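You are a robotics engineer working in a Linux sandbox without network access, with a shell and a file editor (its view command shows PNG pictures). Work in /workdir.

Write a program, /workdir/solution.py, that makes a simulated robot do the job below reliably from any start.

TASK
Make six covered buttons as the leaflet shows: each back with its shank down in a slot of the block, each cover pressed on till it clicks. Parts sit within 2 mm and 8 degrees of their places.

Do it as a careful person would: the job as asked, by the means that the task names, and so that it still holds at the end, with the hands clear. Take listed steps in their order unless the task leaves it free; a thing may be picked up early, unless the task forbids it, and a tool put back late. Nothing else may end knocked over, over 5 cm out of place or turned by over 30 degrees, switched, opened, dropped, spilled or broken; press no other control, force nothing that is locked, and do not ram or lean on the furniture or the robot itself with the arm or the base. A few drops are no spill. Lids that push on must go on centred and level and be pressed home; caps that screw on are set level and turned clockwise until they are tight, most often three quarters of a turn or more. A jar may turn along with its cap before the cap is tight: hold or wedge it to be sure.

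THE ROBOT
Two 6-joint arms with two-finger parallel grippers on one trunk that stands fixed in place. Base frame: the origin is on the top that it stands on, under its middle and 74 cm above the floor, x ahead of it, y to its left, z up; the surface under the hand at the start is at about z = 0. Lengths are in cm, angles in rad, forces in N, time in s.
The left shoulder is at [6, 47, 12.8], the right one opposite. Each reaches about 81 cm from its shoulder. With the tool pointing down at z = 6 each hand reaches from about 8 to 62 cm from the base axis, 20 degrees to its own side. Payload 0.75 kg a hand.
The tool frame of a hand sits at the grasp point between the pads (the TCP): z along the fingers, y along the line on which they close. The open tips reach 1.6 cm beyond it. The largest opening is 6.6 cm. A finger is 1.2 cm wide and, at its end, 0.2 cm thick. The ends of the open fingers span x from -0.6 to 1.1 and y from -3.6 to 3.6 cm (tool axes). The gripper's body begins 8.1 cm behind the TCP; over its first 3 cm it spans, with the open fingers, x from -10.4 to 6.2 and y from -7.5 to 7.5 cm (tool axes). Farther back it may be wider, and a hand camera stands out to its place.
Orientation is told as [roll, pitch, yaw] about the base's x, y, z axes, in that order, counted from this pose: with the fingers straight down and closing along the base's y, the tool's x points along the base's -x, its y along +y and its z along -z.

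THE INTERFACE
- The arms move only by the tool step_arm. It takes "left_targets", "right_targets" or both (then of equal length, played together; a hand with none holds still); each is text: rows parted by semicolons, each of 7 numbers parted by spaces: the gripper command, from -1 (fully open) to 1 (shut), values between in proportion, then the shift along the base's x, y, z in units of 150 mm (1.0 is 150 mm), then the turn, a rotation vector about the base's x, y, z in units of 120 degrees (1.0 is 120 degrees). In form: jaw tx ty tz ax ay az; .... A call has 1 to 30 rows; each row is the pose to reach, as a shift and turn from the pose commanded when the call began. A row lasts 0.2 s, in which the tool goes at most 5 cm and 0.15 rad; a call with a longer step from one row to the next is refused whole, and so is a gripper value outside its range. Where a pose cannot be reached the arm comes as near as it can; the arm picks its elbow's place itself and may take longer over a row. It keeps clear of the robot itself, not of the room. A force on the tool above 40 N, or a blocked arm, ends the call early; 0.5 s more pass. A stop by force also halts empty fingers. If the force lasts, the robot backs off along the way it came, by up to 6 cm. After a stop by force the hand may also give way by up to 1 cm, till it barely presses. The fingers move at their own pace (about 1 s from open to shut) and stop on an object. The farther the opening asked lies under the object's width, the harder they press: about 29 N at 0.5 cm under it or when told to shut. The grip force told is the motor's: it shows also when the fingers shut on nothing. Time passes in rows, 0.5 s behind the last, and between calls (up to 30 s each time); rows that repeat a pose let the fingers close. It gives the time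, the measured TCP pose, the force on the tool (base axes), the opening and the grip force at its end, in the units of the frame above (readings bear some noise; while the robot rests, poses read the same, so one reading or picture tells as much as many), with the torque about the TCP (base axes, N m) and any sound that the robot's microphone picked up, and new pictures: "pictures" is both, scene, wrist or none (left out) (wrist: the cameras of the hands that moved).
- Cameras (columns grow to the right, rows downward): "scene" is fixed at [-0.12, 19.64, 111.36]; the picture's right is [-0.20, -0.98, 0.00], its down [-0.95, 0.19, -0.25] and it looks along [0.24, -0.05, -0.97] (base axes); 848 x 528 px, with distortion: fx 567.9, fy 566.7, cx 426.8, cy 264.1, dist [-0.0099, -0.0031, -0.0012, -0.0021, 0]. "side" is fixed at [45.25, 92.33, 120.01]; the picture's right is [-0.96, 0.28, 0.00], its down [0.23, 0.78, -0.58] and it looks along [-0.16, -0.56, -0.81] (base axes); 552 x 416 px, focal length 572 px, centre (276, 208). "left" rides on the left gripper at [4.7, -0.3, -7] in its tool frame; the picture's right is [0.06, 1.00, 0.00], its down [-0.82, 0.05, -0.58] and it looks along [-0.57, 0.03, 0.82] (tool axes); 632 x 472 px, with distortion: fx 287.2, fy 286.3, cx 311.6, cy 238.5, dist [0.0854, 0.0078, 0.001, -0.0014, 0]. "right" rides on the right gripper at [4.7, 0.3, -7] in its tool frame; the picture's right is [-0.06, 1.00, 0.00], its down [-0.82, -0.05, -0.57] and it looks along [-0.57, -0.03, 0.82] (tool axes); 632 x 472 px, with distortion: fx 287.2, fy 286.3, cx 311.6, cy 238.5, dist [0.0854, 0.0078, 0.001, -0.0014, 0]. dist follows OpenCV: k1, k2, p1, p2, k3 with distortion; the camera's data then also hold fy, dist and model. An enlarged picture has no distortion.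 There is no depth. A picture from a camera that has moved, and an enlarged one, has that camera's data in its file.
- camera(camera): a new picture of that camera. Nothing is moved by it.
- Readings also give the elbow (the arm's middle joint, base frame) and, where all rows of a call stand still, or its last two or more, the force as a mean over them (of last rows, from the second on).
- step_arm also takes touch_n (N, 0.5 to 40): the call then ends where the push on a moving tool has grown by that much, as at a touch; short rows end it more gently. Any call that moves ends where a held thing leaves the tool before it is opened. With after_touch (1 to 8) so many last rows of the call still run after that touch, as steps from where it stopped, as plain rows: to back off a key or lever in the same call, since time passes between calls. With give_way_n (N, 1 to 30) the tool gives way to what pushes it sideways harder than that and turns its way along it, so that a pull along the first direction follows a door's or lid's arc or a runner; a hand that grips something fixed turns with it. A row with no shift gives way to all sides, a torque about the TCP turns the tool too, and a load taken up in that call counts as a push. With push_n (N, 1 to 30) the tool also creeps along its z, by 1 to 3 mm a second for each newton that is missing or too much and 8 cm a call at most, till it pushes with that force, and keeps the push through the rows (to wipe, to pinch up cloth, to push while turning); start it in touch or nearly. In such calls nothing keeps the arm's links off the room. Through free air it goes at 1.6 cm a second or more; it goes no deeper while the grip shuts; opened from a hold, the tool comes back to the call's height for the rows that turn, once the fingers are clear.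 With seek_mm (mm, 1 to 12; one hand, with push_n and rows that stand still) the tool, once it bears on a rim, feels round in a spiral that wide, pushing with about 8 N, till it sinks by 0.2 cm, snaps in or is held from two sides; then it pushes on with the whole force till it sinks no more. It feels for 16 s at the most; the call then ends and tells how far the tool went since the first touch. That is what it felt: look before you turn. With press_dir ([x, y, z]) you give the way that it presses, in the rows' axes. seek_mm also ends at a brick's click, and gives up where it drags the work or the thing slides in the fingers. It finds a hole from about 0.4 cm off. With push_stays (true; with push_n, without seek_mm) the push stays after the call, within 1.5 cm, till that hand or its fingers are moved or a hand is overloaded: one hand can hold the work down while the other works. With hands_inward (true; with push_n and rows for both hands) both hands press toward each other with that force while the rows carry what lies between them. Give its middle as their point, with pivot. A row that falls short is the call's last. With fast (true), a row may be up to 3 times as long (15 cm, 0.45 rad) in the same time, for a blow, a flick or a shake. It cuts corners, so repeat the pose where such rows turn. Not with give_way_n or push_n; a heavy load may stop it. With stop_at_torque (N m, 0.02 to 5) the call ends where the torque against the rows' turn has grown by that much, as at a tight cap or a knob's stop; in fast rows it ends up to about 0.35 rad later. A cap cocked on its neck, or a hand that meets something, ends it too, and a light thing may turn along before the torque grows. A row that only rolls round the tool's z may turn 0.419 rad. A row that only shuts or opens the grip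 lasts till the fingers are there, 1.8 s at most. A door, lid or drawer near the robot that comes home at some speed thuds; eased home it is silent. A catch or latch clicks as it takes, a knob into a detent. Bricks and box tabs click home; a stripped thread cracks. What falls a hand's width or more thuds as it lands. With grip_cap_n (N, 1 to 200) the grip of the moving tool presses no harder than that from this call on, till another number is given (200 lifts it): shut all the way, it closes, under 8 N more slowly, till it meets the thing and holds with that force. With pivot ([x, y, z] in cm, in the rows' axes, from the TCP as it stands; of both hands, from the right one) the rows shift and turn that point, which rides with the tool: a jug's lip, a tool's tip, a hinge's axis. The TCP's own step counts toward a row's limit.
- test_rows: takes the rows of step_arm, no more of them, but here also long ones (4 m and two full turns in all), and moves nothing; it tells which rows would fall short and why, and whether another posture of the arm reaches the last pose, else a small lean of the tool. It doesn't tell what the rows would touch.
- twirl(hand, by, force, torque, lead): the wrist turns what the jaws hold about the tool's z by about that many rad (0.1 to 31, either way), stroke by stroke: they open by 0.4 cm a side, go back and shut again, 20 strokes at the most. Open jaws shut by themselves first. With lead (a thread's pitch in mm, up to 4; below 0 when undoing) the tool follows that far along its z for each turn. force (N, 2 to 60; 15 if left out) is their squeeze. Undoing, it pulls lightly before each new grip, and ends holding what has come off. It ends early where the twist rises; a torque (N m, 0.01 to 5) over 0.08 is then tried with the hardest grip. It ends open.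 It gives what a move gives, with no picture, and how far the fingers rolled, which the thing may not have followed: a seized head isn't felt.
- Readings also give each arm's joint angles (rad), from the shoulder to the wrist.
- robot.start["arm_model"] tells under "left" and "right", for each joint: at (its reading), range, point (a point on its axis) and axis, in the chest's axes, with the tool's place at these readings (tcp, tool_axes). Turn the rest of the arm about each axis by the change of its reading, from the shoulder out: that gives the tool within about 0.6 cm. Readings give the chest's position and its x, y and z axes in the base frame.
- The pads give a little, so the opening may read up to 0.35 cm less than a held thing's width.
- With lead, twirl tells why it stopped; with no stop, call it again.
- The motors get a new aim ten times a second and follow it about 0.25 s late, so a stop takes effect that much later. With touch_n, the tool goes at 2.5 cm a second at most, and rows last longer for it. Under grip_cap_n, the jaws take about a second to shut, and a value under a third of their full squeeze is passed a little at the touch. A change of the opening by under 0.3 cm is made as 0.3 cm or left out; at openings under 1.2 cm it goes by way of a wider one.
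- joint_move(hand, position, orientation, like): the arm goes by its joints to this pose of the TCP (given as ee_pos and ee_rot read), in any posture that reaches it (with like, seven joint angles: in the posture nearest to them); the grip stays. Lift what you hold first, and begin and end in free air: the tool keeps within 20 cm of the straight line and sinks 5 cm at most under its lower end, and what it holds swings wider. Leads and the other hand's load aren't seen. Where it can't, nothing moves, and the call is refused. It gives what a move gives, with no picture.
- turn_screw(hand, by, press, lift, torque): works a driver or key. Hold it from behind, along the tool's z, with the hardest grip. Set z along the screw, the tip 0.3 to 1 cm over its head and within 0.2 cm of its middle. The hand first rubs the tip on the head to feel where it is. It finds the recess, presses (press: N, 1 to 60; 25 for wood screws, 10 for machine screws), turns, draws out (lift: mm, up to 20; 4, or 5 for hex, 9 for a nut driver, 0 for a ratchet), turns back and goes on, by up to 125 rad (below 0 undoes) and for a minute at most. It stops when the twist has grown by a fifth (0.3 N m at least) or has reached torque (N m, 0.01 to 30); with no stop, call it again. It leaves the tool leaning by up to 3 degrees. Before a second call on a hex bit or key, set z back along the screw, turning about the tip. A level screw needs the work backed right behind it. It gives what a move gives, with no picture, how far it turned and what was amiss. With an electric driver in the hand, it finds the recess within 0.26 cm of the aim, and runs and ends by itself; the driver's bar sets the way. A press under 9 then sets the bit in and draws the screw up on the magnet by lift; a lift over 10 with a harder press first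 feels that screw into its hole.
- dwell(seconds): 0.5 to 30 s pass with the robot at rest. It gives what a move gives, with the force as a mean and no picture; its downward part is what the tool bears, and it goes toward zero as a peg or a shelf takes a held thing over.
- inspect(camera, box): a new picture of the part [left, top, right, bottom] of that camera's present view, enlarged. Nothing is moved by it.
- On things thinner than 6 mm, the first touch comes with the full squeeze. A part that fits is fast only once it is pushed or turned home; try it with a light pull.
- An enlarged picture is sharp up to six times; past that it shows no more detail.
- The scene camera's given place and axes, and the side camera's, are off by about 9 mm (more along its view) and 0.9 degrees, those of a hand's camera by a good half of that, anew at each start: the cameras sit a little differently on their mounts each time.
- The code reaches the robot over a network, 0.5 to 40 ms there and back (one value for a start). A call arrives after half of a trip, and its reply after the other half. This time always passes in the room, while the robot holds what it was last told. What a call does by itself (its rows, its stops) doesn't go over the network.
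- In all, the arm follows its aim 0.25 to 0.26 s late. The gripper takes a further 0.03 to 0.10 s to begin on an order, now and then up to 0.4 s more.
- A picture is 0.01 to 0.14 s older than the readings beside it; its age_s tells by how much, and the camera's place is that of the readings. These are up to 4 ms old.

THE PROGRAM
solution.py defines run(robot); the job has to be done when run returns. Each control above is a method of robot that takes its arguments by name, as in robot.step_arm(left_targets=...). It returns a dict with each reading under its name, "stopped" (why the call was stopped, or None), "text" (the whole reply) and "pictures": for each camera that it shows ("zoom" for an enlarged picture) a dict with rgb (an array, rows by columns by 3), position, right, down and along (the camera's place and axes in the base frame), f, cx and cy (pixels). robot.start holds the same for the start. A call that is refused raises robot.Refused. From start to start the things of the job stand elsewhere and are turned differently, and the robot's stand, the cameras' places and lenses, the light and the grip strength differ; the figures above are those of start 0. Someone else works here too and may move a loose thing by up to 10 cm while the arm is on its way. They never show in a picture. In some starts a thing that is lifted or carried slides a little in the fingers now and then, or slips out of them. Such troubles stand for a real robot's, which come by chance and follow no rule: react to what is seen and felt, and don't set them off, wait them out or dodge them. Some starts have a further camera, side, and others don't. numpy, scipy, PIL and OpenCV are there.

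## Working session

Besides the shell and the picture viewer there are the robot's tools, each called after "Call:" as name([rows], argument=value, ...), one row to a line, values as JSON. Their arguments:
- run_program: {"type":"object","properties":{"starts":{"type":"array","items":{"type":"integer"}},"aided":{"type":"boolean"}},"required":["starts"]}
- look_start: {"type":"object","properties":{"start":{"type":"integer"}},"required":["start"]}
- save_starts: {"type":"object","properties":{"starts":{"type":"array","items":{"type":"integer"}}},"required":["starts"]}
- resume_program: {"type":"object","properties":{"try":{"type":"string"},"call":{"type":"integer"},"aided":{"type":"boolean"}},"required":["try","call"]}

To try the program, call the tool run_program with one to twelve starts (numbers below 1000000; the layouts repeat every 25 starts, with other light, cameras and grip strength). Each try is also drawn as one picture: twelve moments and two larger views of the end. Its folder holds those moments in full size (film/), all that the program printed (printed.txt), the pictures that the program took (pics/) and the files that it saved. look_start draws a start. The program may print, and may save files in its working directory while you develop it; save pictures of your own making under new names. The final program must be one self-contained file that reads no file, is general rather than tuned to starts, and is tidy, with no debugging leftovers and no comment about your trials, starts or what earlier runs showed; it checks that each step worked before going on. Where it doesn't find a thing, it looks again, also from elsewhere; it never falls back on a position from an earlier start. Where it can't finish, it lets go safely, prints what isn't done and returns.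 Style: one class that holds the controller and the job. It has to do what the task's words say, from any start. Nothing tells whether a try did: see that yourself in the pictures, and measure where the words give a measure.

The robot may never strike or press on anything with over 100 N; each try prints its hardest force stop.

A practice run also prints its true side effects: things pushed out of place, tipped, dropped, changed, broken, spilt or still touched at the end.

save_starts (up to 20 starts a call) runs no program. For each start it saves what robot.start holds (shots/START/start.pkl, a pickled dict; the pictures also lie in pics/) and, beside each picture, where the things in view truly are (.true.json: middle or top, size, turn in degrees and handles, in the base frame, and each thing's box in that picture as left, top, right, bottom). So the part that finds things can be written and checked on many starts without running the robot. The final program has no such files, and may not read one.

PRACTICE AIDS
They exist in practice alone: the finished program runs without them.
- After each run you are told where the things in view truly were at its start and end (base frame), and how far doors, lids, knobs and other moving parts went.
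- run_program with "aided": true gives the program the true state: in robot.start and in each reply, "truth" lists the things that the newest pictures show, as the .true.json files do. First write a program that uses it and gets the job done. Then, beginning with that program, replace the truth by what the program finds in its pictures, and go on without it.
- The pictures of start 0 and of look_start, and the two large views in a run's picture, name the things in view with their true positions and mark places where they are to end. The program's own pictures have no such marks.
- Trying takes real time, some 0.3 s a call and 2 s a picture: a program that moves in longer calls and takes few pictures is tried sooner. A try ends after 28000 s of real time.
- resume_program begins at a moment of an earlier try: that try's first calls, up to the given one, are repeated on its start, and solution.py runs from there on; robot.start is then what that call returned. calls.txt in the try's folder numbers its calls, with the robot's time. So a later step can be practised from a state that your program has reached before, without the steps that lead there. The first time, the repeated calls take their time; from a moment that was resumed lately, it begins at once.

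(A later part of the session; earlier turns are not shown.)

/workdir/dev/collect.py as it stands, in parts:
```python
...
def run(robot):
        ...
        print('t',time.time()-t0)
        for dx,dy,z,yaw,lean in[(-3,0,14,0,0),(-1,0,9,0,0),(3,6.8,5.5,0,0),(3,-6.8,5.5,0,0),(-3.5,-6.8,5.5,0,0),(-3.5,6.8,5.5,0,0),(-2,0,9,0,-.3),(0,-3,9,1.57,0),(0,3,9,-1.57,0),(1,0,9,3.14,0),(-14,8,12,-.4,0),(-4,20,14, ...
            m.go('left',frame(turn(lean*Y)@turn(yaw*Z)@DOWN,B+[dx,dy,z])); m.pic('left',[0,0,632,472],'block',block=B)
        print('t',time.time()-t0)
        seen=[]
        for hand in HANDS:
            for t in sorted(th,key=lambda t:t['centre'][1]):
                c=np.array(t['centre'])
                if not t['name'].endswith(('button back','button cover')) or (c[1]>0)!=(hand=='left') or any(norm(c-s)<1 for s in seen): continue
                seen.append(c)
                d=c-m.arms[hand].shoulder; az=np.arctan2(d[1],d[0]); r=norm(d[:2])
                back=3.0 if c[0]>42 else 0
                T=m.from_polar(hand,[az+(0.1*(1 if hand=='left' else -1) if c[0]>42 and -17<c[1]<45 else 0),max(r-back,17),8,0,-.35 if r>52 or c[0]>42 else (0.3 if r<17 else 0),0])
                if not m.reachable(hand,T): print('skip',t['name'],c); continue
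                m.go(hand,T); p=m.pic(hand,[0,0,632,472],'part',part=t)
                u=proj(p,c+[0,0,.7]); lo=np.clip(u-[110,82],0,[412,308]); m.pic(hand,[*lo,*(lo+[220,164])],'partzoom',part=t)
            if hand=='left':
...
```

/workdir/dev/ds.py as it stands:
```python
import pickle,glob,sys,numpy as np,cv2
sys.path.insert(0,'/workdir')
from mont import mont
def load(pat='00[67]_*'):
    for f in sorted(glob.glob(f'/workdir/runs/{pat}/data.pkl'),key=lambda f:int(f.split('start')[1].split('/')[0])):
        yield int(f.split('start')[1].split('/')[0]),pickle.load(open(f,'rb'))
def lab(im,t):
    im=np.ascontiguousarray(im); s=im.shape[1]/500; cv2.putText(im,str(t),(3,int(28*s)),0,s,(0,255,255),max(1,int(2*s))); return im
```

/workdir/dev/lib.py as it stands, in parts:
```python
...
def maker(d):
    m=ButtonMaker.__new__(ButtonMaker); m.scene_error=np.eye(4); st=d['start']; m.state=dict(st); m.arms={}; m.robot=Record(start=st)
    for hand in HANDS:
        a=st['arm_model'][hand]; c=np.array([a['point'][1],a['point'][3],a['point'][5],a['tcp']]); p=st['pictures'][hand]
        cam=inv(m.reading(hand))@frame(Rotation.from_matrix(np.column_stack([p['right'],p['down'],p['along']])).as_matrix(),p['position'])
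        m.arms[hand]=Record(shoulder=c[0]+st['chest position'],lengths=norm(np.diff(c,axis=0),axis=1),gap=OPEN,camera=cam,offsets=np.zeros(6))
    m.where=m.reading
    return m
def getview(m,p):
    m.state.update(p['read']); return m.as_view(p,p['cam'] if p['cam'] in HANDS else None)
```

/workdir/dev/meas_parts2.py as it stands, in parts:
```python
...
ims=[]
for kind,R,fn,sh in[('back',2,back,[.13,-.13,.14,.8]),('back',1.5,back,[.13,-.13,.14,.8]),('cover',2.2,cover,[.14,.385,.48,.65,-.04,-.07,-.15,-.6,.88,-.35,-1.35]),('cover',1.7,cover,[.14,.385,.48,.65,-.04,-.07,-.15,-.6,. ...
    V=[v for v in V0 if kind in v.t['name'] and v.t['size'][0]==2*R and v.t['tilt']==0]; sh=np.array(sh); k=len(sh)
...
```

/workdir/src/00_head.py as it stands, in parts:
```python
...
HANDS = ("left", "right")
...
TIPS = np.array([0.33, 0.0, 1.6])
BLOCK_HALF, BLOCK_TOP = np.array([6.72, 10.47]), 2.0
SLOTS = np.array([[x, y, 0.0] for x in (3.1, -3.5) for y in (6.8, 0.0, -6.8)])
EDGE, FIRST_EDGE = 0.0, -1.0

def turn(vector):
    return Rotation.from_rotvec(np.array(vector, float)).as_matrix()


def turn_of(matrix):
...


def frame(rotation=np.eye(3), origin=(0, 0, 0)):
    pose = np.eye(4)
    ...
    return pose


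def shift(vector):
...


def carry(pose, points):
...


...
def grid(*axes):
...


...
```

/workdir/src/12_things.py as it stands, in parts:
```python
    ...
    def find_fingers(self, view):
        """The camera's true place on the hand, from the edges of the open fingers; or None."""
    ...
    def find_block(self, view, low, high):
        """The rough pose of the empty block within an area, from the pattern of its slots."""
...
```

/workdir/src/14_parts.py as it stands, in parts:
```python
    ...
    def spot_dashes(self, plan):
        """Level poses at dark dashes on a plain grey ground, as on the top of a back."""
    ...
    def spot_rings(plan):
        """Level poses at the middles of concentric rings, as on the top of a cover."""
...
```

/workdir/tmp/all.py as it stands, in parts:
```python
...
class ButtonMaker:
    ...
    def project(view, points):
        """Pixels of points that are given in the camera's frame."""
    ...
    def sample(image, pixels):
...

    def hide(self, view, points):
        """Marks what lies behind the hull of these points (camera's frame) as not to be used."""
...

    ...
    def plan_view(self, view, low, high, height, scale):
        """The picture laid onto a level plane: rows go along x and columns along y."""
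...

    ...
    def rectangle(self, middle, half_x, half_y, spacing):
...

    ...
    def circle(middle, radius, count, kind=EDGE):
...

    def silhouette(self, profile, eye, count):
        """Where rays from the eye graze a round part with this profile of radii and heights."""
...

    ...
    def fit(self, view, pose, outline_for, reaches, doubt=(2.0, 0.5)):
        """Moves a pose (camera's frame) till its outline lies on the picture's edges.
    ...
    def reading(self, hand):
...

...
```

View /workdir/tmp/m.png

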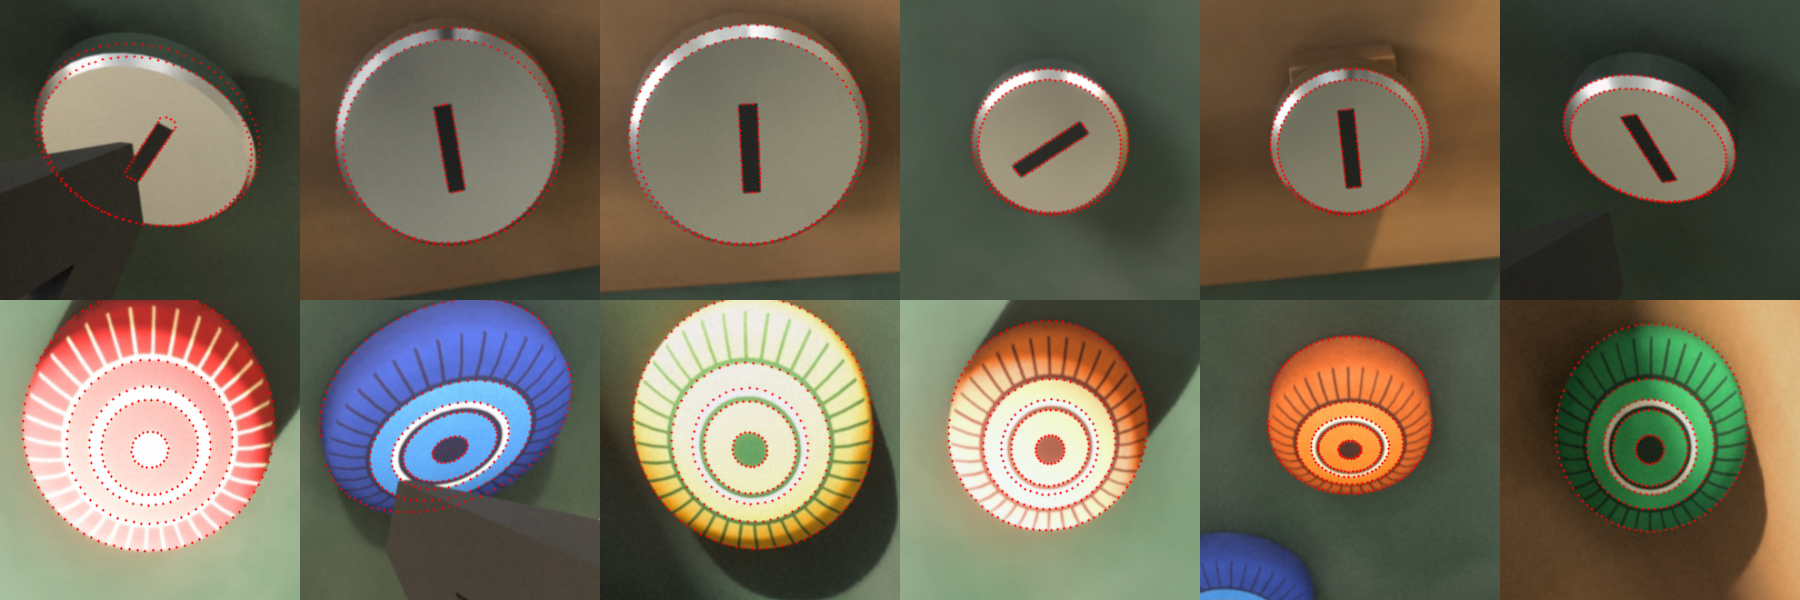

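```bash
cd /workdir && sed -i "s/('cover',2.2,cover,\[.14,.385,.48,.65,-.04,-.07,-.15,-.6,.88,-.35,-1.35\])/('cover',2.2,cover,[.141,.376,.47,.645,-.04,-.057,-.13,-.61,.96,-.40,-1.33])/" dev/meas_parts2.py && (cd dev; python3 meas_parts2.py | grep "^cover") && python3 - <<'E'
s=open('/workdir/src/00_head.py').read()
s=s.replace('EDGE, FIRST_EDGE','''# The leaflet's steps in order: each kind of part with the number of the slot that it goes to.
STEPS = [("large back", 2), ("large back", 1), ("large back", 0),
         ("small back", 5), ("small back", 4), ("small back", 3),
         ("red cover", 2), ("yellow cover", 1), ("blue cover", 0),
         ("orange cover", 5), ("pink cover", 4), ("green cover", 3)]
BACKS = {"large back": 2.0, "small back": 1.5}
COVERS = {"red cover": 2.2, "yellow cover": 2.2, "blue cover": 2.2,
          "orange cover": 1.7, "pink cover": 1.7, "green cover": 1.7}
RADIUS = {**BACKS, **COVERS}
HUES = {"red cover": 1, "yellow cover": 45, "blue cover": 218,
        "orange cover": 23, "pink cover": 318, "green cover": 136}
EDGE, FIRST_EDGE''',1)
open('/workdir/src/00_head.py','w').write(s)
E
cat >> src/14_parts.py <<'E'
    def part_outline(self, kind, eye, detail=2):
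        radius = RADIUS[kind]
        if kind in BACKS:
            levels = [[self.rectangle(0, 0.152, 0.803, 0.09), self.circle(0, radius - 0.143, 90, FIRST_EDGE)],
                      [], [self.circle(-0.159 * Z, radius, 90)]]
        else:
            profile = np.array([[radius, -1.33], [radius, -0.61], [0.96 * radius, -0.4], [0.645 * radius, -0.13]])
            levels = [[self.circle(0, 0.141 * radius, 24, FIRST_EDGE),
                       self.circle(-0.039 * Z, 0.377 * radius, 48, FIRST_EDGE)],
                      [self.circle(-0.13 * Z, 0.645 * radius, 60, FIRST_EDGE), self.silhouette(profile, eye, 90)],
                      [self.circle(-0.056 * Z, 0.471 * radius, 48)]]
        return np.vstack([rows for level in levels[:detail + 1] for rows in level])

    def fit_part(self, view, kind, pose, turn_doubt=0.15):
        """Fits a part from a rough pose in the camera's frame."""
        scale = view.focal[0] / pose[2, 3]
        wide = (0.5, 0.3) if kind in BACKS else (0.25, 0.15)
        for detail, reaches in enumerate([wide, (0.15, 0.08), (0.05, 0.04)]):
            fitted = self.fit(view, pose, lambda eye: self.part_outline(kind, eye, detail),
                              [max(1.5, reach * scale) for reach in reaches],
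                              (1.0, turn_doubt if detail or kind in BACKS else 0.02))
            pose = fitted.pose
        return fitted

    def cover_kinds(self, view, pose):
        """The covers whose colour could be the one seen at this pose (camera's frame), best first."""
        points = np.vstack([self.circle(-0.07 * radius**2 * Z, radius, 40)[:, :3]
                            for radius in np.arange(0.35, 1.55, 0.1)])
        pixels = self.project(view, carry(pose, points))
        colours = self.sample(view.rgb, pixels)[self.sample(view.clear, pixels) > 0.99]
        if len(colours) < 200:
            return []
        hue, saturation, value = cv2.cvtColor(colours[None] / 255, cv2.COLOR_RGB2HSV)[0].T
        telling = np.argsort(saturation * np.minimum(value / np.median(value), 1) - 0.15 * (value > 0.97))[-100:]
        if np.median(saturation[telling]) < 0.2:
            return []
        mean = np.mean(np.exp(1j * np.radians(hue[telling])))
        misses = {kind: abs(np.angle(mean / np.exp(1j * np.radians(angle)), deg=True)) for kind, angle in HUES.items()}
        return [kind for kind in sorted(misses, key=misses.get) if misses[kind] < min(45, min(misses.values()) + 14)]

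    def parts_in(self, view, low, high, height=1.8):
        """All backs and covers that a picture shows within an area, with their poses."""
        plan = self.plan_view(view, low, high, height, 12)
        to_camera = inv(view.pose)
        choices = [[(kind, to_camera @ pose @ frame(turn(tilt * Y))) for kind in BACKS for tilt in (0, 0.5, -0.5)]
                   for pose in self.spot_dashes(plan)]
        choices += [[(kind, to_camera @ pose) for kind in self.cover_kinds(view, to_camera @ pose)]
                    for pose in self.spot_rings(plan)]
        parts = []
        for guesses in choices:
            fits = []
            for kind, guess in guesses:
                fitted = self.fit_part(view, kind, guess)
                pose = view.pose @ fitted.pose
                if fitted.shown > 0.5 and 0.4 < pose[2, 3] < 5.5 and pose[2, 2] > 0.4:
                    fits.append(Record(kind=kind, pose=pose, share=fitted.share, shown=fitted.shown))
                    if fitted.share > 0.85:
                        break
            if fits and max(part.share for part in fits) > 0.5:
                parts.append(max(fits, key=lambda part: part.share))
        return parts

E
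cat >> src/12_things.py <<'E'
    def find_leaflet(self, view):
        """The pose of the middle of the leaflet's foot, x pointing away from its reader; or None."""
        sheet = self.rectangle([14.85, 0, 0], 14.85, 21, 2.5)
        outward = np.cross(sheet[:, 3:6], Z)
        lean = frame(turn(-1.1 * Y))
        white = np.log(view.rgb.min(2) + 12)
        best = np.array([*(self.block[:2, 3] + [16, 0]), 0.0])
        for spans, margin in (((14, 18, 0.6), 1.0), ((1.5, 1.5, 0.06), 0.35)):
            places = best + grid(*(np.linspace(-span, span, 29) for span in spans))
            cos, sin = np.cos(places[:, 2:]), np.sin(places[:, 2:])
            sides = []
            for side in (-1, 1):
                x, y, z = carry(lean, sheet[:, :3] + side * margin * outward).T
                points = np.stack([places[:, :1] + cos * x - sin * y, places[:, 1:2] + sin * x + cos * y,
                                   z + 0 * cos], -1)
                sides.append(self.sample(white, self.pixels(view, points)))
            scores = np.mean(np.clip(sides[0] - sides[1], -0.3, 1.0) * (np.minimum(*sides) > 2.4), 1)
            best = places[scores.argmax()]
        return frame(turn(best[2] * Z), [*best[:2], 0]) if scores.max() > 0.12 else None

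E
sed -i 's/^BLOCK_HALF/EASEL = np.array([[x, y, z] for x, z in ((0, 0), (13.5, 26.5), (19.3, 0)) for y in (-21, 21)])\nBLOCK_HALF/' src/00_head.py
cat > dev/test_detect.py <<'E'
from lib import *
import time
def compare(tag,parts,th,expect,tol):
    for p in parts:
        c=carry(p.pose,[0,0,-.75]); t=min(th,key=lambda t:norm(t['centre'][:2]-c[:2])); e=norm(t['centre'][:2]-c[:2])
        tilt=np.degrees(np.arccos(p.pose[2,2]))
        if e>tol or t['name'].replace('button ','')!=p.kind: print(tag,'WRONG',p.kind,c,round(p.share,2),round(p.shown,2),t['name'],round(e,1))
        else:
            t['hit']=max(t.get('hit',0),round(p.share,2))
            if 'hand' in tag and abs(tilt-t['tilt'])>7: print(tag,'tilt',p.kind,c,tilt.round(),t['tilt'],round(p.share,2),round(p.shown,2))
    for t in expect:
        if not t.get('hit'): print(tag,'MISS',t['name'],t['centre'],t['tilt'])
for s,d in load():
    m=maker(d); P=d['pics']; t0=time.time()
    al={(t['name'],tuple(t['centre'])):t for p in P for t in p['truth']}; th=[t for t in al.values() if t['name'].endswith(('button back','button cover'))]
    sv=getview(m,P[0]); m.block=m.find_block(sv,[18,-10],[44,35]); B=[p for p in P if p['tag']=='block'][0]['block']
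    m.scene_error=shift(B+2*Z-m.block[:3,3]); m.block=shift(B+2*Z); sv=getview(m,P[0])
    L=m.find_leaflet(sv); lt=[t for t in al.values() if 'leaf' in t['name']][0]
    parts=[]
    for p in P:
        if p['tag']=='tile':
            v=getview(m,p); m.hide(v,carry(inv(v.pose)@L,EASEL)); parts+=m.parts_in(v,[4,-36],[66,70])
    compare(f'{s} scene',parts,th,th,2)
    print(s,'leaflet err',carry(L,[9.65,0,13.3])-lt['centre'],(np.degrees(turn_of(L)[2])-lt['yaw']-90).round(1),'shares',sorted(float(t.get('hit',0)) for t in th),round(time.time()-t0))
    if len(sys.argv)>1:
        for h in HANDS: 
            c=[m.find_fingers(getview(m,p)) for p in [p for p in d['pics'] if p['cam']==h and p['tag'] in('block','part')][1:3]]
            m.arms[h].camera=[x for x in c if x is not None][0]
        for p in P:
            if p['tag'] in('part','block'):
                for t in th: t.pop('hit',None)
                v=getview(m,p); c=v.reading[:2,3]
                ps=[q for q in m.parts_in(v,c-14,c+14)]
                compare(f'{s} hand',ps,th,[t for t in th if 'part' in p and t['centre']==p['part']['centre']],2.2)
E
cd dev; time python3 test_detect.py 1
```

```text
cover 2.2 [ 0.141  0.373  0.467  0.644 -0.038 -0.057 -0.131 -0.621  0.962 -0.411 -1.333] 0.1848170231224146
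cover 1.7 [ 0.141  0.377  0.471  0.645 -0.039 -0.056 -0.13  -0.613  0.961 -0.402 -1.331] 0.13508186138286205
2 scene WRONG large back [30.32   2.159  4.583] 0.62 1.0 yellow button cover 10.2
2 scene WRONG large back [30.534 15.398  3.994] 0.59 1.0 small button back 12.7
2 scene MISS yellow button cover [28.9, -7.9, 1.5] 0
2 scene MISS red button cover [8.9, -2.0, 0.7] 0
2 leaflet err [0.165 0.395 0.   ] 0.1 shares [0.0, 0.0, 0.82, 0.83, 0.84, 0.85, 0.85, 0.85, 0.86, 0.88, 0.9, 0.92] 5
2 hand WRONG small back [24.524  4.156  3.825] 0.79 1.0 large button back 11.0
2 hand WRONG small back [25.016 10.025  4.048] 0.85 1.0 small button back 8.1
2 hand WRONG small back [24.882 15.726  4.346] 0.77 1.0 small button back 7.2
2 hand WRONG large back [30.735  9.808  3.184] 0.85 1.0 small button back 13.5
2 hand WRONG small back [24.809  4.075  3.491] 0.67 1.0 large button back 11.3
2 hand WRONG small back [25.284  9.915  3.692] 0.77 1.0 small button back 8.4
2 hand WRONG small back [25.191 15.475  4.028] 0.64 1.0 small button back 7.5
2 hand WRONG large back [30.965  9.674  2.915] 0.79 1.0 small button back 13.7
2 hand WRONG orange cover [27.708 -5.023  0.647] 0.54 1.0 yellow button cover 3.1
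2 hand WRONG large back [31.173 10.313  2.086] 0.59 0.57 small button back 13.7
2 hand WRONG large back [31.334 16.431  2.621] 0.65 1.0 small button back 13.7
2 hand WRONG large back [25.866 11.13   0.168] 0.59 0.65 small button back 8.4
2 hand WRONG large back [31.419  2.935  2.711] 0.67 1.0 yellow button cover 11.1
2 hand WRONG large back [26.557  3.391 -0.307] 0.73 1.0 yellow button cover 11.5
2 hand WRONG large back [30.855  2.695  2.354] 0.7 1.0 yellow button cover 10.8
2 hand WRONG small back [24.11   5.215  2.91 ] 0.56 0.79 large button back 10.6
2 hand WRONG small back [24.327 10.93   3.161] 0.57 0.74 small button back 7.1
2 hand WRONG small back [24.593 16.555  3.229] 0.65 1.0 small button back 7.2
2 hand WRONG large back [30.689 16.391  2.47 ] 0.74 1.0 small button back 13.0
2 hand WRONG small back [24.581  4.343  3.16 ] 0.63 1.0 large button back 11.1
2 hand WRONG small back [24.766  9.999  3.386] 0.64 1.0 small button back 7.9
2 hand WRONG large back [27.007 18.162 -0.289] 0.7 1.0 small button back 10.1
2 hand WRONG large back [30.961  9.905  2.62 ] 0.75 1.0 small button back 13.7
2 hand WRONG small back [26.003  2.823  3.558] 0.69 1.0 yellow button cover 11.1
2 hand WRONG small back [26.379 14.498  3.684] 0.77 1.0 small button back 8.5
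2 hand WRONG large back [31.697  2.737  2.951] 0.71 1.0 yellow button cover 11.0
2 hand WRONG large back [31.887  8.518  3.337] 0.67 0.71 small button back 15.0
2 hand WRONG large back [32.178 15.005  3.002] 0.76 0.81 small button back 14.3
2 hand WRONG small back [25.91  16.918  4.074] 0.65 0.8 small button back 8.6
2 hand WRONG large back [31.362  4.687  2.444] 0.77 1.0 yellow button cover 12.8
2 hand WRONG large back [31.785 16.73   3.216] 0.68 0.88 small button back 14.2
2 hand WRONG large back [32.312  3.996  2.913] 0.65 1.0 yellow button cover 12.4
2 hand WRONG large back [32.763 15.897  3.417] 0.65 1.0 small button back 15.0
2 hand WRONG small back [23.478 16.919  3.598] 0.85 1.0 small button back 6.3
2 hand WRONG small back [24.375 19.306  3.488] 0.89 1.0 small button back 8.4
2 hand WRONG small back [24.755  4.176  3.482] 0.63 1.0 large button back 11.3
2 hand WRONG small back [25.265  9.916  3.606] 0.75 1.0 small button back 8.4
2 hand WRONG small back [25.155 15.522  3.922] 0.64 1.0 small button back 7.4
2 hand WRONG large back [30.936  9.701  2.838] 0.77 1.0 small button back 13.7
2 hand WRONG large back [21.234  9.766  0.839] 0.53 1.0 small button back 5.3
2 hand WRONG small back [20.452 14.91   3.164] 0.72 1.0 small button back 2.7
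2 hand WRONG small back [23.952  5.221  2.48 ] 0.75 1.0 large button back 10.5
2 hand WRONG small back [24.149 17.006  3.425] 0.63 0.85 small button back 7.0
2 hand WRONG large back [30.822  0.949  2.812] 0.74 1.0 yellow button cover 9.1
2 hand WRONG small back [11.15   0.312  3.25 ] 0.51 1.0 red button cover 3.2
3 scene WRONG small back [30.999 19.479  4.172] 0.55 1.0 small button back 10.7
3 scene WRONG small back [13.107 48.021  1.077] 0.53 1.0 small button back 24.7
3 scene WRONG large back [32.934 29.529  2.617] 0.63 1.0 small button back 0.5
3 scene WRONG small back [31.055 19.393  4.538] 0.54 1.0 small button back 10.7
3 scene WRONG large back [62.281 39.506  0.489] 0.54 0.66 large button back 6.1
3 scene WRONG small back [30.762 19.702  3.172] 0.55 1.0 small button back 10.5
3 scene WRONG large back [32.807 29.716  2.198] 0.57 1.0 small button back 0.3
3 scene WRONG small back [62.348 39.528  0.971] 0.52 0.68 large button back 6.1
3 scene MISS large button back [56.6, 41.7, 0.8] 0
3 scene MISS yellow button cover [20.2, 17.4, 0.7] 0
3 leaflet err [-0.094 -0.281  0.   ] -0.1 shares [0.0, 0.0, 0.76, 0.81, 0.83, 0.85, 0.87, 0.87, 0.87, 0.89, 0.92, 0.92] 5
3 hand WRONG small back [29.309 19.807  4.007] 0.75 1.0 yellow button cover 9.4
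3 hand WRONG small back [29.975 13.996  4.064] 0.82 1.0 yellow button cover 10.4
3 hand WRONG small back [30.263  8.156  4.038] 0.77 1.0 yellow button cover 13.7
3 hand WRONG small back [29.6   19.45   3.613] 0.61 1.0 yellow button cover 9.6
3 hand WRONG small back [30.523  8.125  3.622] 0.62 1.0 yellow button cover 13.9
3 hand WRONG large back [36.314 20.873  2.534] 0.67 1.0 small button back 9.8
3 hand WRONG large back [35.931 13.41   2.22 ] 0.56 0.62 yellow button cover 16.2
3 hand WRONG large back [36.351  7.221  2.631] 0.65 1.0 orange button cover 11.2
3 hand WRONG large back [30.135 15.233 -0.122] 0.63 0.69 yellow button cover 10.2
3 hand WRONG large back [30.799  7.493 -0.084] 0.71 1.0 orange button cover 14.2
3 hand WRONG large back [35.508  7.719  2.537] 0.69 1.0 orange button cover 11.9
3 hand WRONG small back [29.519 20.91   3.074] 0.67 1.0 small button back 9.7
3 hand WRONG large back [35.489 21.363  2.635] 0.72 1.0 small button back 9.0
3 hand WRONG small back [29.205 19.453  3.341] 0.62 0.8 yellow button cover 9.2
3 hand WRONG small back [29.688 13.848  3.381] 0.71 0.83 yellow button cover 10.1
3 hand WRONG large back [31.657  6.089 -0.144] 0.73 0.88 orange button cover 12.6
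3 hand WRONG small back [30.923  7.033  3.629] 0.63 0.75 orange button cover 13.8
3 hand WRONG large back [35.876 19.532  3.075] 0.7 1.0 small button back 10.9
3 hand WRONG large back [36.347 13.454  3.09 ] 0.68 0.95 yellow button cover 16.6
3 hand WRONG large back [36.95   7.559  2.793] 0.73 0.75 orange button cover 11.3
3 hand WRONG small back [31.354  9.017  3.25 ] 0.75 1.0 yellow button cover 14.0
3 hand WRONG large back [36.318 21.119  2.603] 0.77 0.69 small button back 9.6
3 hand WRONG large back [36.597 15.151  2.917] 0.64 0.83 small button back 15.3
3 hand WRONG large back [37.12   9.101  2.818] 0.76 1.0 orange button cover 12.8
3 hand WRONG large back [36.629 20.397  3.235] 0.63 1.0 small button back 10.3
3 hand WRONG small back [28.339 21.889  3.756] 0.82 1.0 small button back 9.3
3 hand WRONG small back [28.888 16.002  3.698] 0.79 1.0 yellow button cover 8.8
3 hand WRONG small back [30.769 23.337  3.918] 0.89 1.0 small button back 7.0
3 hand WRONG large back [36.738 23.231  3.218] 0.78 1.0 small button back 7.8
3 hand WRONG small back [29.584 19.603  3.515] 0.62 1.0 yellow button cover 9.6
3 hand WRONG small back [30.264 13.927  3.61 ] 0.68 1.0 yellow button cover 10.6
3 hand WRONG small back [30.537  8.305  3.587] 0.6 1.0 yellow button cover 13.8
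3 hand WRONG small back [27.901 21.667  3.427] 0.64 0.98 yellow button cover 8.8
3 hand WRONG large back [36.495 22.606  2.962] 0.72 0.59 small button back 8.3
8 scene WRONG small back [25.732 31.104  1.475] 0.55 1.0 large button back 2.5
8 scene WRONG small back [25.895 31.207  0.815] 0.51 1.0 large button back 2.4
8 scene WRONG small back [29.847 12.459  4.811] 0.59 1.0 red button cover 9.4
8 scene WRONG small back [29.805 19.163  4.716] 0.59 1.0 large button back 12.1
8 scene MISS yellow button cover [21.4, -7.1, 0.7] 0
8 scene MISS red button cover [20.6, 10.6, 0.7] 0
8 scene MISS pink button cover [37.7, -11.0, 1.5] 0
8 scene MISS orange button cover [49.7, -22.2, 0.7] 0
8 leaflet err [ 0.279 -0.286  0.   ] 0.0 shares [0.0, 0.0, 0.0, 0.0, 0.83, 0.85, 0.86, 0.86, 0.87, 0.88, 0.88, 0.89] 5
8 hand WRONG small back [29.096 14.512  4.269] 0.81 1.0 red button cover 9.4
8 hand WRONG small back [28.709 20.186  4.372] 0.67 1.0 large button back 10.9
8 hand WRONG large back [34.723 14.493  3.186] 0.81 1.0 red button cover 14.6
8 hand WRONG large back [29.925 22.407 -0.113] 0.69 1.0 large button back 12.0
8 hand WRONG large back [30.024  6.938  0.052] 0.67 1.0 red button cover 10.1
8 hand WRONG large back [35.277 14.457  2.939] 0.72 1.0 red button cover 15.2
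8 hand WRONG large back [35.946 21.18   2.65 ] 0.65 1.0 small button back 11.5
8 hand WRONG large back [36.233 14.808  2.265] 0.55 0.5 red button cover 16.2
8 hand WRONG small back [44.309 17.416  0.395] 0.71 0.98 small button back 15.6
8 hand WRONG large back [36.039  7.72   2.912] 0.66 1.0 red button cover 15.7
8 hand WRONG large back [36.119 13.99   2.447] 0.57 0.67 red button cover 15.9
8 hand WRONG large back [30.949 16.62  -0.288] 0.64 0.64 red button cover 12.0
8 hand WRONG large back [30.762  8.079  0.58 ] 0.7 1.0 red button cover 10.5
8 hand WRONG large back [35.32   7.854  2.346] 0.61 1.0 red button cover 15.0
8 hand WRONG large back [30.389 21.486  0.133] 0.7 1.0 large button back 12.5
8 hand WRONG large back [30.501 13.754  0.256] 0.62 0.77 red button cover 10.4
8 hand WRONG large back [35.11  21.315  2.363] 0.69 1.0 small button back 11.6
8 hand WRONG large back [30.506 22.827 -0.072] 0.7 1.0 large button back 11.8
8 hand WRONG large back [31.152 15.152 -0.009] 0.67 1.0 red button cover 11.5
8 hand WRONG large back [30.874  7.392 -0.219] 0.68 1.0 red button cover 10.8
8 hand WRONG large back [35.086 21.082  2.469] 0.61 0.75 small button back 11.9
8 hand WRONG large back [35.275 15.091  2.392] 0.72 1.0 red button cover 15.3
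8 hand WRONG large back [35.363  9.105  2.387] 0.64 0.77 red button cover 14.8
8 hand WRONG large back [29.013  8.286  0.168] 0.84 1.0 red button cover 8.7
8 hand WRONG large back [36.027  7.59   3.103] 0.68 0.96 red button cover 15.7
8 hand WRONG large back [35.949 21.335  2.999] 0.67 0.77 small button back 11.3
8 hand WRONG large back [36.057  9.3    2.986] 0.73 1.0 red button cover 15.5
8 hand WRONG large back [36.737  8.543  3.332] 0.63 1.0 red button cover 16.3
8 hand WRONG small back [27.407 21.785  3.269] 0.77 1.0 large button back 9.5
8 hand WRONG small back [27.454 15.937  3.262] 0.77 1.0 red button cover 8.7
8 hand WRONG large back [29.923 22.32   0.014] 0.67 1.0 large button back 12.1
8 hand WRONG large back [30.072  6.868  0.197] 0.68 1.0 red button cover 10.2
8 hand WRONG large back [30.242 14.623  0.019] 0.9 1.0 red button cover 10.4
8 hand WRONG large back [35.252 14.543  2.896] 0.71 1.0 red button cover 15.2
8 hand WRONG small back [28.115 14.867  3.172] 0.63 1.0 red button cover 8.6
8 hand WRONG large back [34.798 22.627  2.371] 0.64 1.0 small button back 10.5
8 hand WRONG small back [47.739 42.971  1.037] 0.51 1.0 small button back 4.3
8 hand tilt small back [49.886 43.347 -0.037] 20.0 0 0.53 0.96
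8 hand WRONG pink cover [ 39.813 -10.186  -0.063] 0.71 1.0 pink button cover 2.3
9 scene WRONG orange cover [20.063  1.639  3.702] 0.58 1.0 red button cover 1.2
9 scene WRONG small back [30.713 19.515  4.787] 0.56 1.0 orange button cover 15.2
9 scene WRONG orange cover [19.753  1.253  2.428] 0.6 1.0 red button cover 0.7
9 scene WRONG orange cover [19.912  1.436  3.098] 0.62 1.0 red button cover 1.0
9 scene MISS red button cover [19.2, 0.8, 0.7] 0
9 scene MISS orange button cover [19.6, 9.2, 0.7] 0
9 leaflet err [-0.16   0.314  0.   ] 0.4 shares [0.0, 0.0, 0.77, 0.78, 0.78, 0.78, 0.79, 0.8, 0.83, 0.83, 0.84, 0.89] 7
9 hand WRONG small back [28.884 25.198  4.291] 0.72 1.0 orange button cover 18.5
9 hand WRONG small back [29.17  19.466  4.125] 0.84 1.0 orange button cover 14.0
9 hand WRONG small back [29.252 13.689  4.202] 0.78 1.0 orange button cover 10.6
9 hand WRONG large back [35.108 19.643  3.093] 0.68 1.0 orange button cover 18.7
9 hand WRONG small back [29.317 24.906  3.836] 0.62 1.0 orange button cover 18.5
9 hand WRONG small back [29.742 19.35   3.579] 0.78 1.0 orange button cover 14.3
9 hand WRONG small back [29.728 13.487  3.608] 0.63 1.0 orange button cover 11.0
9 hand WRONG large back [35.452 19.488  2.797] 0.6 1.0 orange button cover 18.9
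9 hand WRONG large back [36.016 26.089  2.665] 0.64 1.0 large button back 18.0
9 hand WRONG large back [36.364 19.832  2.213] 0.57 0.58 orange button cover 19.9
9 hand WRONG large back [36.096 19.027  2.217] 0.51 0.62 orange button cover 19.2
9 hand WRONG large back [36.156 12.662  2.648] 0.67 1.0 orange button cover 16.9
9 hand WRONG large back [30.496 20.384  0.59 ] 0.56 0.71 orange button cover 15.6
9 hand WRONG large back [30.891 12.939  0.088] 0.77 1.0 orange button cover 11.9
9 hand WRONG large back [35.553 12.887  2.263] 0.62 1.0 orange button cover 16.4
9 hand WRONG large back [30.666 26.359 -0.205] 0.68 1.0 large button back 19.0
9 hand WRONG small back [29.525 20.253  2.964] 0.55 0.69 orange button cover 14.9
9 hand WRONG large back [35.312 26.31   2.285] 0.67 1.0 large button back 17.9
9 hand WRONG small back [28.99  25.304  3.326] 0.63 1.0 orange button cover 18.6
9 hand WRONG small back [29.346 19.651  3.074] 0.61 1.0 orange button cover 14.3
9 hand WRONG small back [29.579 13.916  3.085] 0.64 1.0 orange button cover 11.0
9 hand WRONG large back [35.452 19.952  2.279] 0.54 1.0 orange button cover 19.2
9 hand WRONG small back [30.297 24.1    3.404] 0.78 1.0 orange button cover 18.3
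9 hand WRONG small back [30.592 12.458  3.624] 0.52 1.0 orange button cover 11.5
9 hand WRONG large back [36.403 12.636  2.934] 0.69 0.97 orange button cover 17.2
9 hand WRONG large back [36.049 26.389  2.915] 0.69 0.79 large button back 17.7
9 hand WRONG large back [36.227 20.41   2.813] 0.61 0.91 orange button cover 20.1
9 hand WRONG large back [36.459 14.258  2.592] 0.71 1.0 orange button cover 17.6
9 hand WRONG large back [36.728 25.51   3.137] 0.63 1.0 large button back 18.5
9 hand WRONG small back [28.051 21.034  3.024] 0.88 1.0 orange button cover 14.5
9 hand WRONG small back [29.586 28.269  3.905] 0.75 1.0 large button back 17.7
9 hand WRONG large back [35.556 27.803  2.945] 0.69 1.0 large button back 16.3
9 hand WRONG small back [29.764 19.4    3.632] 0.85 1.0 orange button cover 14.4
9 hand WRONG small back [29.777 13.584  3.668] 0.62 1.0 orange button cover 11.1
9 hand WRONG large back [35.496 19.573  2.829] 0.61 1.0 orange button cover 19.0
9 hand WRONG orange cover [18.976  2.511  3.93 ] 0.77 1.0 red button cover 1.7
9 hand WRONG green cover [ 30.102 -12.019   1.711] 0.79 0.83 green button cover 2.4
9 hand MISS red button cover [19.2, 0.8, 0.7] 0
< truncated lines 191-290 >
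...889] 0.68 1.0 large button back 14.7
13 hand WRONG large back [25.587  1.283 -0.091] 0.71 1.0 yellow button cover 11.3
13 hand WRONG large back [30.006  9.476  2.787] 0.73 1.0 orange button cover 17.2
13 hand WRONG small back [24.463 17.793  1.249] 0.8 0.63 large button back 11.2
13 hand WRONG large back [25.695  5.621 -0.182] 0.87 1.0 yellow button cover 15.1
13 hand WRONG large back [30.61   2.504  1.773] 0.75 0.62 orange button cover 10.4
15 scene MISS blue button cover [54.3, -19.7, 0.7] 0
15 scene MISS yellow button cover [18.4, 3.0, 0.7] 0
15 scene MISS red button cover [29.7, -16.0, 1.5] 0
15 scene MISS pink button cover [37.7, -16.0, 1.5] 0
15 scene MISS orange button cover [47.3, -20.3, 0.7] 0
15 leaflet err [-0.141  0.38   0.   ] 1.3 shares [0.0, 0.0, 0.0, 0.0, 0.0, 0.72, 0.82, 0.82, 0.82, 0.82, 0.84, 0.85] 4
15 hand WRONG small back [29.214 14.644  3.938] 0.7 1.0 large button back 15.2
15 hand WRONG small back [29.489  8.926  3.954] 0.85 1.0 yellow button cover 12.6
15 hand WRONG large back [35.363 14.996  2.737] 0.81 0.74 large button back 19.1
15 hand WRONG small back [29.845  9.07   3.695] 0.68 1.0 yellow button cover 13.0
15 hand WRONG small back [29.6   14.657  3.572] 0.6 1.0 large button back 15.5
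15 hand WRONG small back [29.681  3.324  3.741] 0.61 1.0 yellow button cover 11.3
15 hand WRONG large back [36.1   15.814  2.428] 0.65 1.0 large button back 18.3
15 hand WRONG large back [36.078  8.298  2.464] 0.56 0.67 yellow button cover 18.5
15 hand WRONG large back [36.094  2.374  2.571] 0.63 1.0 yellow button cover 17.7
15 hand WRONG large back [30.546 10.057  0.111] 0.68 0.64 yellow button cover 14.0
15 hand WRONG large back [30.676  2.636 -0.14 ] 0.68 1.0 yellow button cover 12.3
15 hand WRONG large back [35.383  2.341  2.145] 0.66 1.0 yellow button cover 17.0
15 hand WRONG large back [30.641 15.999 -0.278] 0.73 1.0 large button back 16.2
15 hand WRONG large back [30.713  8.236 -0.115] 0.64 0.71 yellow button cover 13.4
15 hand WRONG large back [35.328 15.929  2.382] 0.7 1.0 large button back 18.2
15 hand WRONG small back [29.081 14.886  3.203] 0.63 1.0 large button back 15.0
15 hand WRONG small back [29.208  9.255  3.136] 0.71 0.91 yellow button cover 12.5
15 hand WRONG small back [29.196  3.63   3.285] 0.66 0.81 yellow button cover 10.8
15 hand WRONG large back [35.222  9.322  2.42 ] 0.72 1.0 yellow button cover 18.0
15 hand WRONG small back [30.65   7.919  3.376] 0.65 0.89 yellow button cover 13.2
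15 hand WRONG small back [30.567 13.845  3.204] 0.75 1.0 yellow button cover 16.3
15 hand WRONG large back [36.451  2.335  2.775] 0.72 0.75 yellow button cover 18.1
15 hand WRONG large back [36.28   8.221  2.809] 0.7 1.0 yellow button cover 18.6
15 hand WRONG large back [36.299 14.373  2.635] 0.79 1.0 large button back 19.7
15 hand WRONG small back [30.18  15.882  3.577] 0.66 0.75 large button back 15.8
15 hand WRONG large back [36.064 15.9    2.752] 0.67 0.77 large button back 18.2
15 hand WRONG large back [36.195  3.859  2.725] 0.75 1.0 yellow button cover 17.8
15 hand WRONG large back [36.883  3.309  2.977] 0.63 1.0 yellow button cover 18.5
15 hand WRONG large back [36.796 15.203  2.987] 0.65 1.0 large button back 18.8
15 hand WRONG small back [27.681 16.214  3.316] 0.82 1.0 large button back 13.3
15 hand WRONG small back [27.786 10.329  3.333] 0.81 1.0 yellow button cover 11.9
15 hand WRONG small back [29.565 14.633  3.48 ] 0.6 1.0 large button back 15.5
15 hand WRONG small back [29.826  9.054  3.59 ] 0.68 1.0 yellow button cover 12.9
15 hand WRONG large back [35.49   9.031  2.749] 0.72 1.0 yellow button cover 18.1
19 scene WRONG small back [29.207  6.469  4.724] 0.55 1.0 yellow button cover 9.3
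19 scene WRONG small back [29.329 13.638  4.145] 0.52 0.85 small button back 14.6
19 scene WRONG large back [35.868 20.222  4.074] 0.56 0.67 small button back 15.6
19 scene MISS blue button cover [9.0, -9.9, 0.7] 0
19 scene MISS yellow button cover [33.3, -1.9, 1.5] 0
19 scene MISS pink button cover [37.7, -11.0, 1.5] 0
19 scene MISS orange button cover [15.2, 4.0, 0.7] 0
19 leaflet err [ 0.329 -0.136  0.   ] -0.2 shares [0.0, 0.0, 0.0, 0.0, 0.83, 0.84, 0.85, 0.85, 0.86, 0.87, 0.88, 0.96] 5
19 hand WRONG small back [29.344  7.937  4.233] 0.74 1.0 yellow button cover 10.6
19 hand WRONG small back [29.612 13.666  3.95 ] 0.86 1.0 small button back 14.7
19 hand WRONG small back [29.589 19.447  4.024] 0.76 1.0 small button back 10.4
19 hand WRONG large back [35.506 13.529  3.383] 0.86 1.0 yellow button cover 15.6
19 hand WRONG large back [35.672 19.597  3.238] 0.84 0.77 small button back 15.7
19 hand WRONG small back [30.006 13.732  3.562] 0.77 1.0 small button back 14.9
19 hand WRONG small back [29.938 19.393  3.565] 0.6 1.0 small button back 10.8
19 hand WRONG large back [35.734 13.591  2.991] 0.75 1.0 yellow button cover 15.7
19 hand WRONG large back [36.156 20.553  2.542] 0.63 1.0 small button back 15.8
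19 hand WRONG large back [36.106  6.902  2.66 ] 0.63 1.0 yellow button cover 9.2
19 hand WRONG large back [36.302 13.054  2.273] 0.61 0.52 yellow button cover 15.3
19 hand WRONG large back [30.63   6.82   0.194] 0.65 1.0 yellow button cover 9.1
19 hand WRONG small back [29.566 12.853  2.484] 0.57 0.58 yellow button cover 15.2
19 hand WRONG large back [35.356  6.758  2.504] 0.67 1.0 yellow button cover 8.9
19 hand WRONG large back [30.607 12.735  0.037] 0.61 0.76 yellow button cover 14.9
19 hand WRONG large back [30.772 20.485 -0.11 ] 0.7 1.0 small button back 10.9
19 hand WRONG large back [35.476 20.391  2.632] 0.71 1.0 small button back 15.2
19 hand WRONG large back [30.448  5.881 -0.054] 0.69 0.76 yellow button cover 8.3
19 hand WRONG large back [30.686 13.564 -0.255] 0.71 0.9 small button back 15.4
19 hand WRONG large back [30.791 21.315 -0.243] 0.69 1.0 small button back 10.5
19 hand WRONG large back [35.302 13.657  2.767] 0.73 1.0 yellow button cover 15.7
19 hand WRONG small back [30.571  6.755  3.549] 0.67 0.79 yellow button cover 9.1
19 hand WRONG large back [29.59  14.571 -0.151] 0.73 0.83 small button back 14.0
19 hand WRONG large back [36.378  6.733  2.728] 0.79 0.67 yellow button cover 9.2
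19 hand WRONG large back [36.372 12.644  2.886] 0.7 1.0 yellow button cover 14.9
19 hand WRONG large back [29.555 12.916  0.006] 0.76 0.81 yellow button cover 15.3
19 hand WRONG large back [36.301  8.319  2.937] 0.8 1.0 yellow button cover 10.7
19 hand WRONG large back [36.399 14.458  2.941] 0.69 0.87 yellow button cover 16.6
19 hand WRONG large back [36.533 20.43   2.887] 0.73 0.87 small button back 16.2
19 hand WRONG large back [37.    13.617  3.017] 0.74 1.0 yellow button cover 16.0
19 hand WRONG large back [37.168 19.564  2.977] 0.64 0.97 small button back 17.0
19 hand WRONG small back [23.66  15.825  4.328] 0.77 1.0 small button back 10.3
19 hand WRONG small back [28.021 14.609  3.644] 0.82 1.0 small button back 13.1
19 hand WRONG small back [28.128 20.528  3.578] 0.85 1.0 small button back 8.6
19 hand WRONG small back [29.95  13.746  3.492] 0.78 1.0 small button back 14.8
19 hand WRONG small back [29.845 19.467  3.478] 0.61 1.0 small button back 10.6
19 hand WRONG large back [35.674 13.63   2.944] 0.75 1.0 yellow button cover 15.7
19 hand WRONG small back [28.357 15.523  3.23 ] 0.63 1.0 small button back 12.5
19 hand WRONG small back [28.481 21.414  3.145] 0.72 0.96 small button back 8.4
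22 scene WRONG orange cover [ 27.889 -30.926   0.49 ] 0.5 1.0 green button cover 17.8
22 scene WRONG orange cover [ 32.794 -26.449   1.355] 0.57 1.0 green button cover 13.6
22 scene WRONG orange cover [ 27.946 -30.741   0.776] 0.52 1.0 green button cover 17.6
22 scene WRONG orange cover [ 32.725 -26.852   0.767] 0.58 1.0 green button cover 14.0
22 scene MISS blue button cover [49.3, -22.8, 0.7] 0
22 scene MISS yellow button cover [25.4, 4.4, 1.2] 13
22 scene MISS red button cover [48.7, -11.0, 0.7] 0
22 scene MISS pink button cover [37.7, -6.0, 1.5] 0
22 scene MISS orange button cover [17.8, -13.8, 0.7] 0
22 leaflet err [-0.098  0.02   0.   ] -0.0 shares [0.0, 0.0, 0.0, 0.0, 0.0, 0.76, 0.83, 0.83, 0.83, 0.89, 0.89, 0.9] 5
22 hand WRONG small back [29.575 18.865  4.248] 0.77 1.0 yellow button cover 15.1
22 hand WRONG large back [35.289 18.994  3.486] 0.82 1.0 yellow button cover 17.6
22 hand WRONG large back [29.913 26.45  -0.285] 0.67 1.0 small button back 12.8
22 hand WRONG large back [30.174 18.715 -0.329] 0.84 0.96 yellow button cover 15.1
22 hand WRONG large back [30.302 11.055 -0.044] 0.67 0.82 yellow button cover 8.3
22 hand WRONG large back [35.578 18.963  3.09 ] 0.7 1.0 yellow button cover 17.8
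22 hand WRONG large back [36.206 25.676  2.657] 0.62 1.0 large button back 18.4
22 hand WRONG large back [36.006 12.197  2.698] 0.63 1.0 yellow button cover 13.2
22 hand WRONG large back [30.176 19.532  0.692] 0.67 0.71 yellow button cover 15.9
22 hand WRONG large back [30.481 12.064  0.415] 0.69 1.0 yellow button cover 9.2
22 hand WRONG large back [35.384 12.275  2.649] 0.67 1.0 yellow button cover 12.7
22 hand WRONG large back [30.618 25.601  0.119] 0.69 1.0 small button back 13.9
22 hand WRONG large back [30.946 17.474 -0.217] 0.58 0.65 yellow button cover 14.2
22 hand WRONG large back [35.341 25.833  2.649] 0.68 1.0 small button back 17.6
22 hand WRONG large back [30.247 26.567 -0.143] 0.72 0.8 small button back 13.0
22 hand WRONG large back [30.604 18.864 -0.201] 0.82 0.75 yellow button cover 15.4
22 hand WRONG large back [30.76  11.233  0.08 ] 0.71 0.71 yellow button cover 8.7
22 hand WRONG large back [35.306 19.238  2.721] 0.71 1.0 yellow button cover 17.8
22 hand WRONG large back [29.149 19.942 -0.29 ] 0.68 0.76 yellow button cover 16.0
22 hand WRONG large back [29.218 12.074  0.26 ] 0.8 0.66 yellow button cover 8.6
22 hand WRONG large back [35.822 24.152  2.856] 0.58 1.0 small button back 18.9
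22 hand WRONG large back [35.958 18.095  2.983] 0.69 1.0 yellow button cover 17.3
22 hand WRONG small back [30.181 25.422  3.303] 0.69 0.7 small button back 13.6
22 hand WRONG large back [36.297 25.541  2.64 ] 0.73 0.75 large button back 18.5
22 hand WRONG large back [36.5   13.499  3.242] 0.74 1.0 yellow button cover 14.4
22 hand WRONG large back [36.531 24.717  2.974] 0.52 0.98 small button back 19.2
22 hand WRONG large back [36.853 12.868  3.425] 0.63 1.0 yellow button cover 14.2
22 hand WRONG small back [27.868 26.114  3.736] 0.8 1.0 small button back 11.5
22 hand WRONG small back [28.081 20.223  3.767] 0.79 1.0 yellow button cover 16.0
22 hand WRONG large back [29.887 26.433 -0.309] 0.69 1.0 small button back 12.8
22 hand WRONG large back [30.226 18.682 -0.321] 0.85 1.0 yellow button cover 15.1
22 hand WRONG large back [30.296 11.02  -0.057] 0.67 0.84 yellow button cover 8.2
22 hand WRONG large back [35.549 18.973  3.087] 0.7 1.0 yellow button cover 17.8
22 hand WRONG small back [28.326 27.283  3.381] 0.58 1.0 small button back 11.0
24 scene WRONG small back [35.795 55.47   3.924] 0.86 1.0 small button back 2.2
24 scene WRONG orange cover [19.669  9.736  2.228] 0.69 1.0 red button cover 0.4
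24 scene WRONG large back [38.932 47.143  0.181] 0.58 1.0 small button back 1.6
24 scene WRONG small back [14.23  47.205  1.877] 0.52 0.79 large button back 16.6
24 scene MISS large button back [30.8, 47.8, 1.6] 24
24 scene MISS yellow button cover [18.4, 17.4, 0.7] 0
24 scene MISS red button cover [19.5, 9.4, 0.7] 0
24 scene MISS pink button cover [39.7, -2.6, 1.5] 0
24 leaflet err [-0.535 -0.907  0.   ] -3.6 shares [0.0, 0.0, 0.0, 0.0, 0.75, 0.8, 0.83, 0.86, 0.87, 0.87, 0.87, 0.87, 0.89] 5
24 hand WRONG small back [29.151  8.272  4.21 ] 0.77 1.0 red button cover 9.7
24 hand WRONG small back [29.483 14.039  4.09 ] 0.84 1.0 red button cover 11.0
24 hand WRONG small back [29.187 19.789  4.141] 0.71 1.0 yellow button cover 11.0
24 hand WRONG large back [35.23  14.005  3.196] 0.86 1.0 red button cover 16.4
24 hand WRONG small back [29.654  8.337  3.76 ] 0.6 1.0 red button cover 10.2
24 hand WRONG small back [29.886 14.043  3.627] 0.79 1.0 red button cover 11.4
24 hand WRONG small back [29.661 19.687  3.719] 0.61 1.0 yellow button cover 11.5
24 hand WRONG large back [35.603 14.014  2.848] 0.77 1.0 red button cover 16.8
24 hand WRONG large back [36.161 14.67   2.268] 0.61 0.5 red button cover 17.5
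24 hand WRONG large back [36.068 20.858  2.571] 0.65 1.0 yellow button cover 18.0
24 hand WRONG large back [36.102  7.305  2.663] 0.65 1.0 pink button cover 10.5
24 hand WRONG large back [36.188 13.457  2.338] 0.58 0.56 pink button cover 16.4
24 hand WRONG large back [30.819  7.437 -0.013] 0.68 1.0 red button cover 11.5
24 hand WRONG large back [30.717 14.881  0.36 ] 0.67 0.64 red button cover 12.5
24 hand WRONG large back [35.417  7.306  2.343] 0.66 1.0 pink button cover 10.8
24 hand WRONG small back [29.286 20.869  3.177] 0.65 1.0 yellow button cover 11.4
24 hand WRONG large back [30.746 13.201 -0.321] 0.62 0.77 red button cover 11.9
24 hand WRONG large back [35.344 20.875  2.47 ] 0.72 1.0 yellow button cover 17.3
24 hand WRONG small back [29.095  8.591  3.341] 0.63 1.0 red button cover 9.6
24 hand WRONG small back [29.117 14.243  3.292] 0.62 1.0 red button cover 10.8
24 hand WRONG small back [29.069 19.909  3.35 ] 0.64 1.0 yellow button cover 11.0
24 hand WRONG large back [35.26  14.237  2.497] 0.74 1.0 red button cover 16.5
24 hand WRONG small back [30.657  6.941  3.678] 0.66 1.0 red button cover 11.4
24 hand WRONG large back [29.535 14.915 -0.137] 0.73 0.74 yellow button cover 11.4
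24 hand WRONG large back [36.324  7.007  3.014] 0.73 0.94 pink button cover 10.2
24 hand WRONG small back [30.638 15.247  3.461] 0.66 0.84 yellow button cover 12.4
24 hand WRONG small back [30.401 20.956  3.655] 0.66 1.0 yellow button cover 12.5
24 hand WRONG large back [36.329  8.831  2.758] 0.82 1.0 pink button cover 11.9
24 hand WRONG large back [36.334 20.954  2.972] 0.71 1.0 large button back 18.1
24 hand WRONG small back [31.535 14.085  3.541] 0.77 1.0 red button cover 12.9
24 hand WRONG large back [37.026  8.092  3.202] 0.64 1.0 pink button cover 11.0
24 hand WRONG large back [37.079 19.992  3.076] 0.64 1.0 yellow button cover 18.9
24 hand WRONG small back [27.928 15.349  3.389] 0.75 1.0 yellow button cover 9.7
24 hand WRONG small back [27.899 21.264  3.442] 0.79 1.0 yellow button cover 10.3
24 hand WRONG small back [29.731 23.12   3.723] 0.9 1.0 yellow button cover 12.7
24 hand WRONG large back [35.666 22.605  3.127] 0.78 1.0 large button back 16.5
24 hand WRONG small back [29.547  8.44   3.709] 0.62 1.0 red button cover 10.1
24 hand WRONG small back [29.835 14.106  3.545] 0.77 1.0 red button cover 11.4
24 hand WRONG small back [29.558 19.793  3.645] 0.63 1.0 yellow button cover 11.4
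24 hand WRONG large back [35.527 14.089  2.824] 0.77 1.0 red button cover 16.7
24 hand WRONG small back [28.178 14.12   3.301] 0.64 1.0 red button cover 9.9
24 hand WRONG small back [27.905 21.133  3.295] 0.65 0.96 yellow button cover 10.2
24 hand WRONG small back [29.637  7.014  2.238] 0.78 0.59 red button cover 10.4
real	2m3.220s
user	2m26.312s
sys	0m9.051s
```

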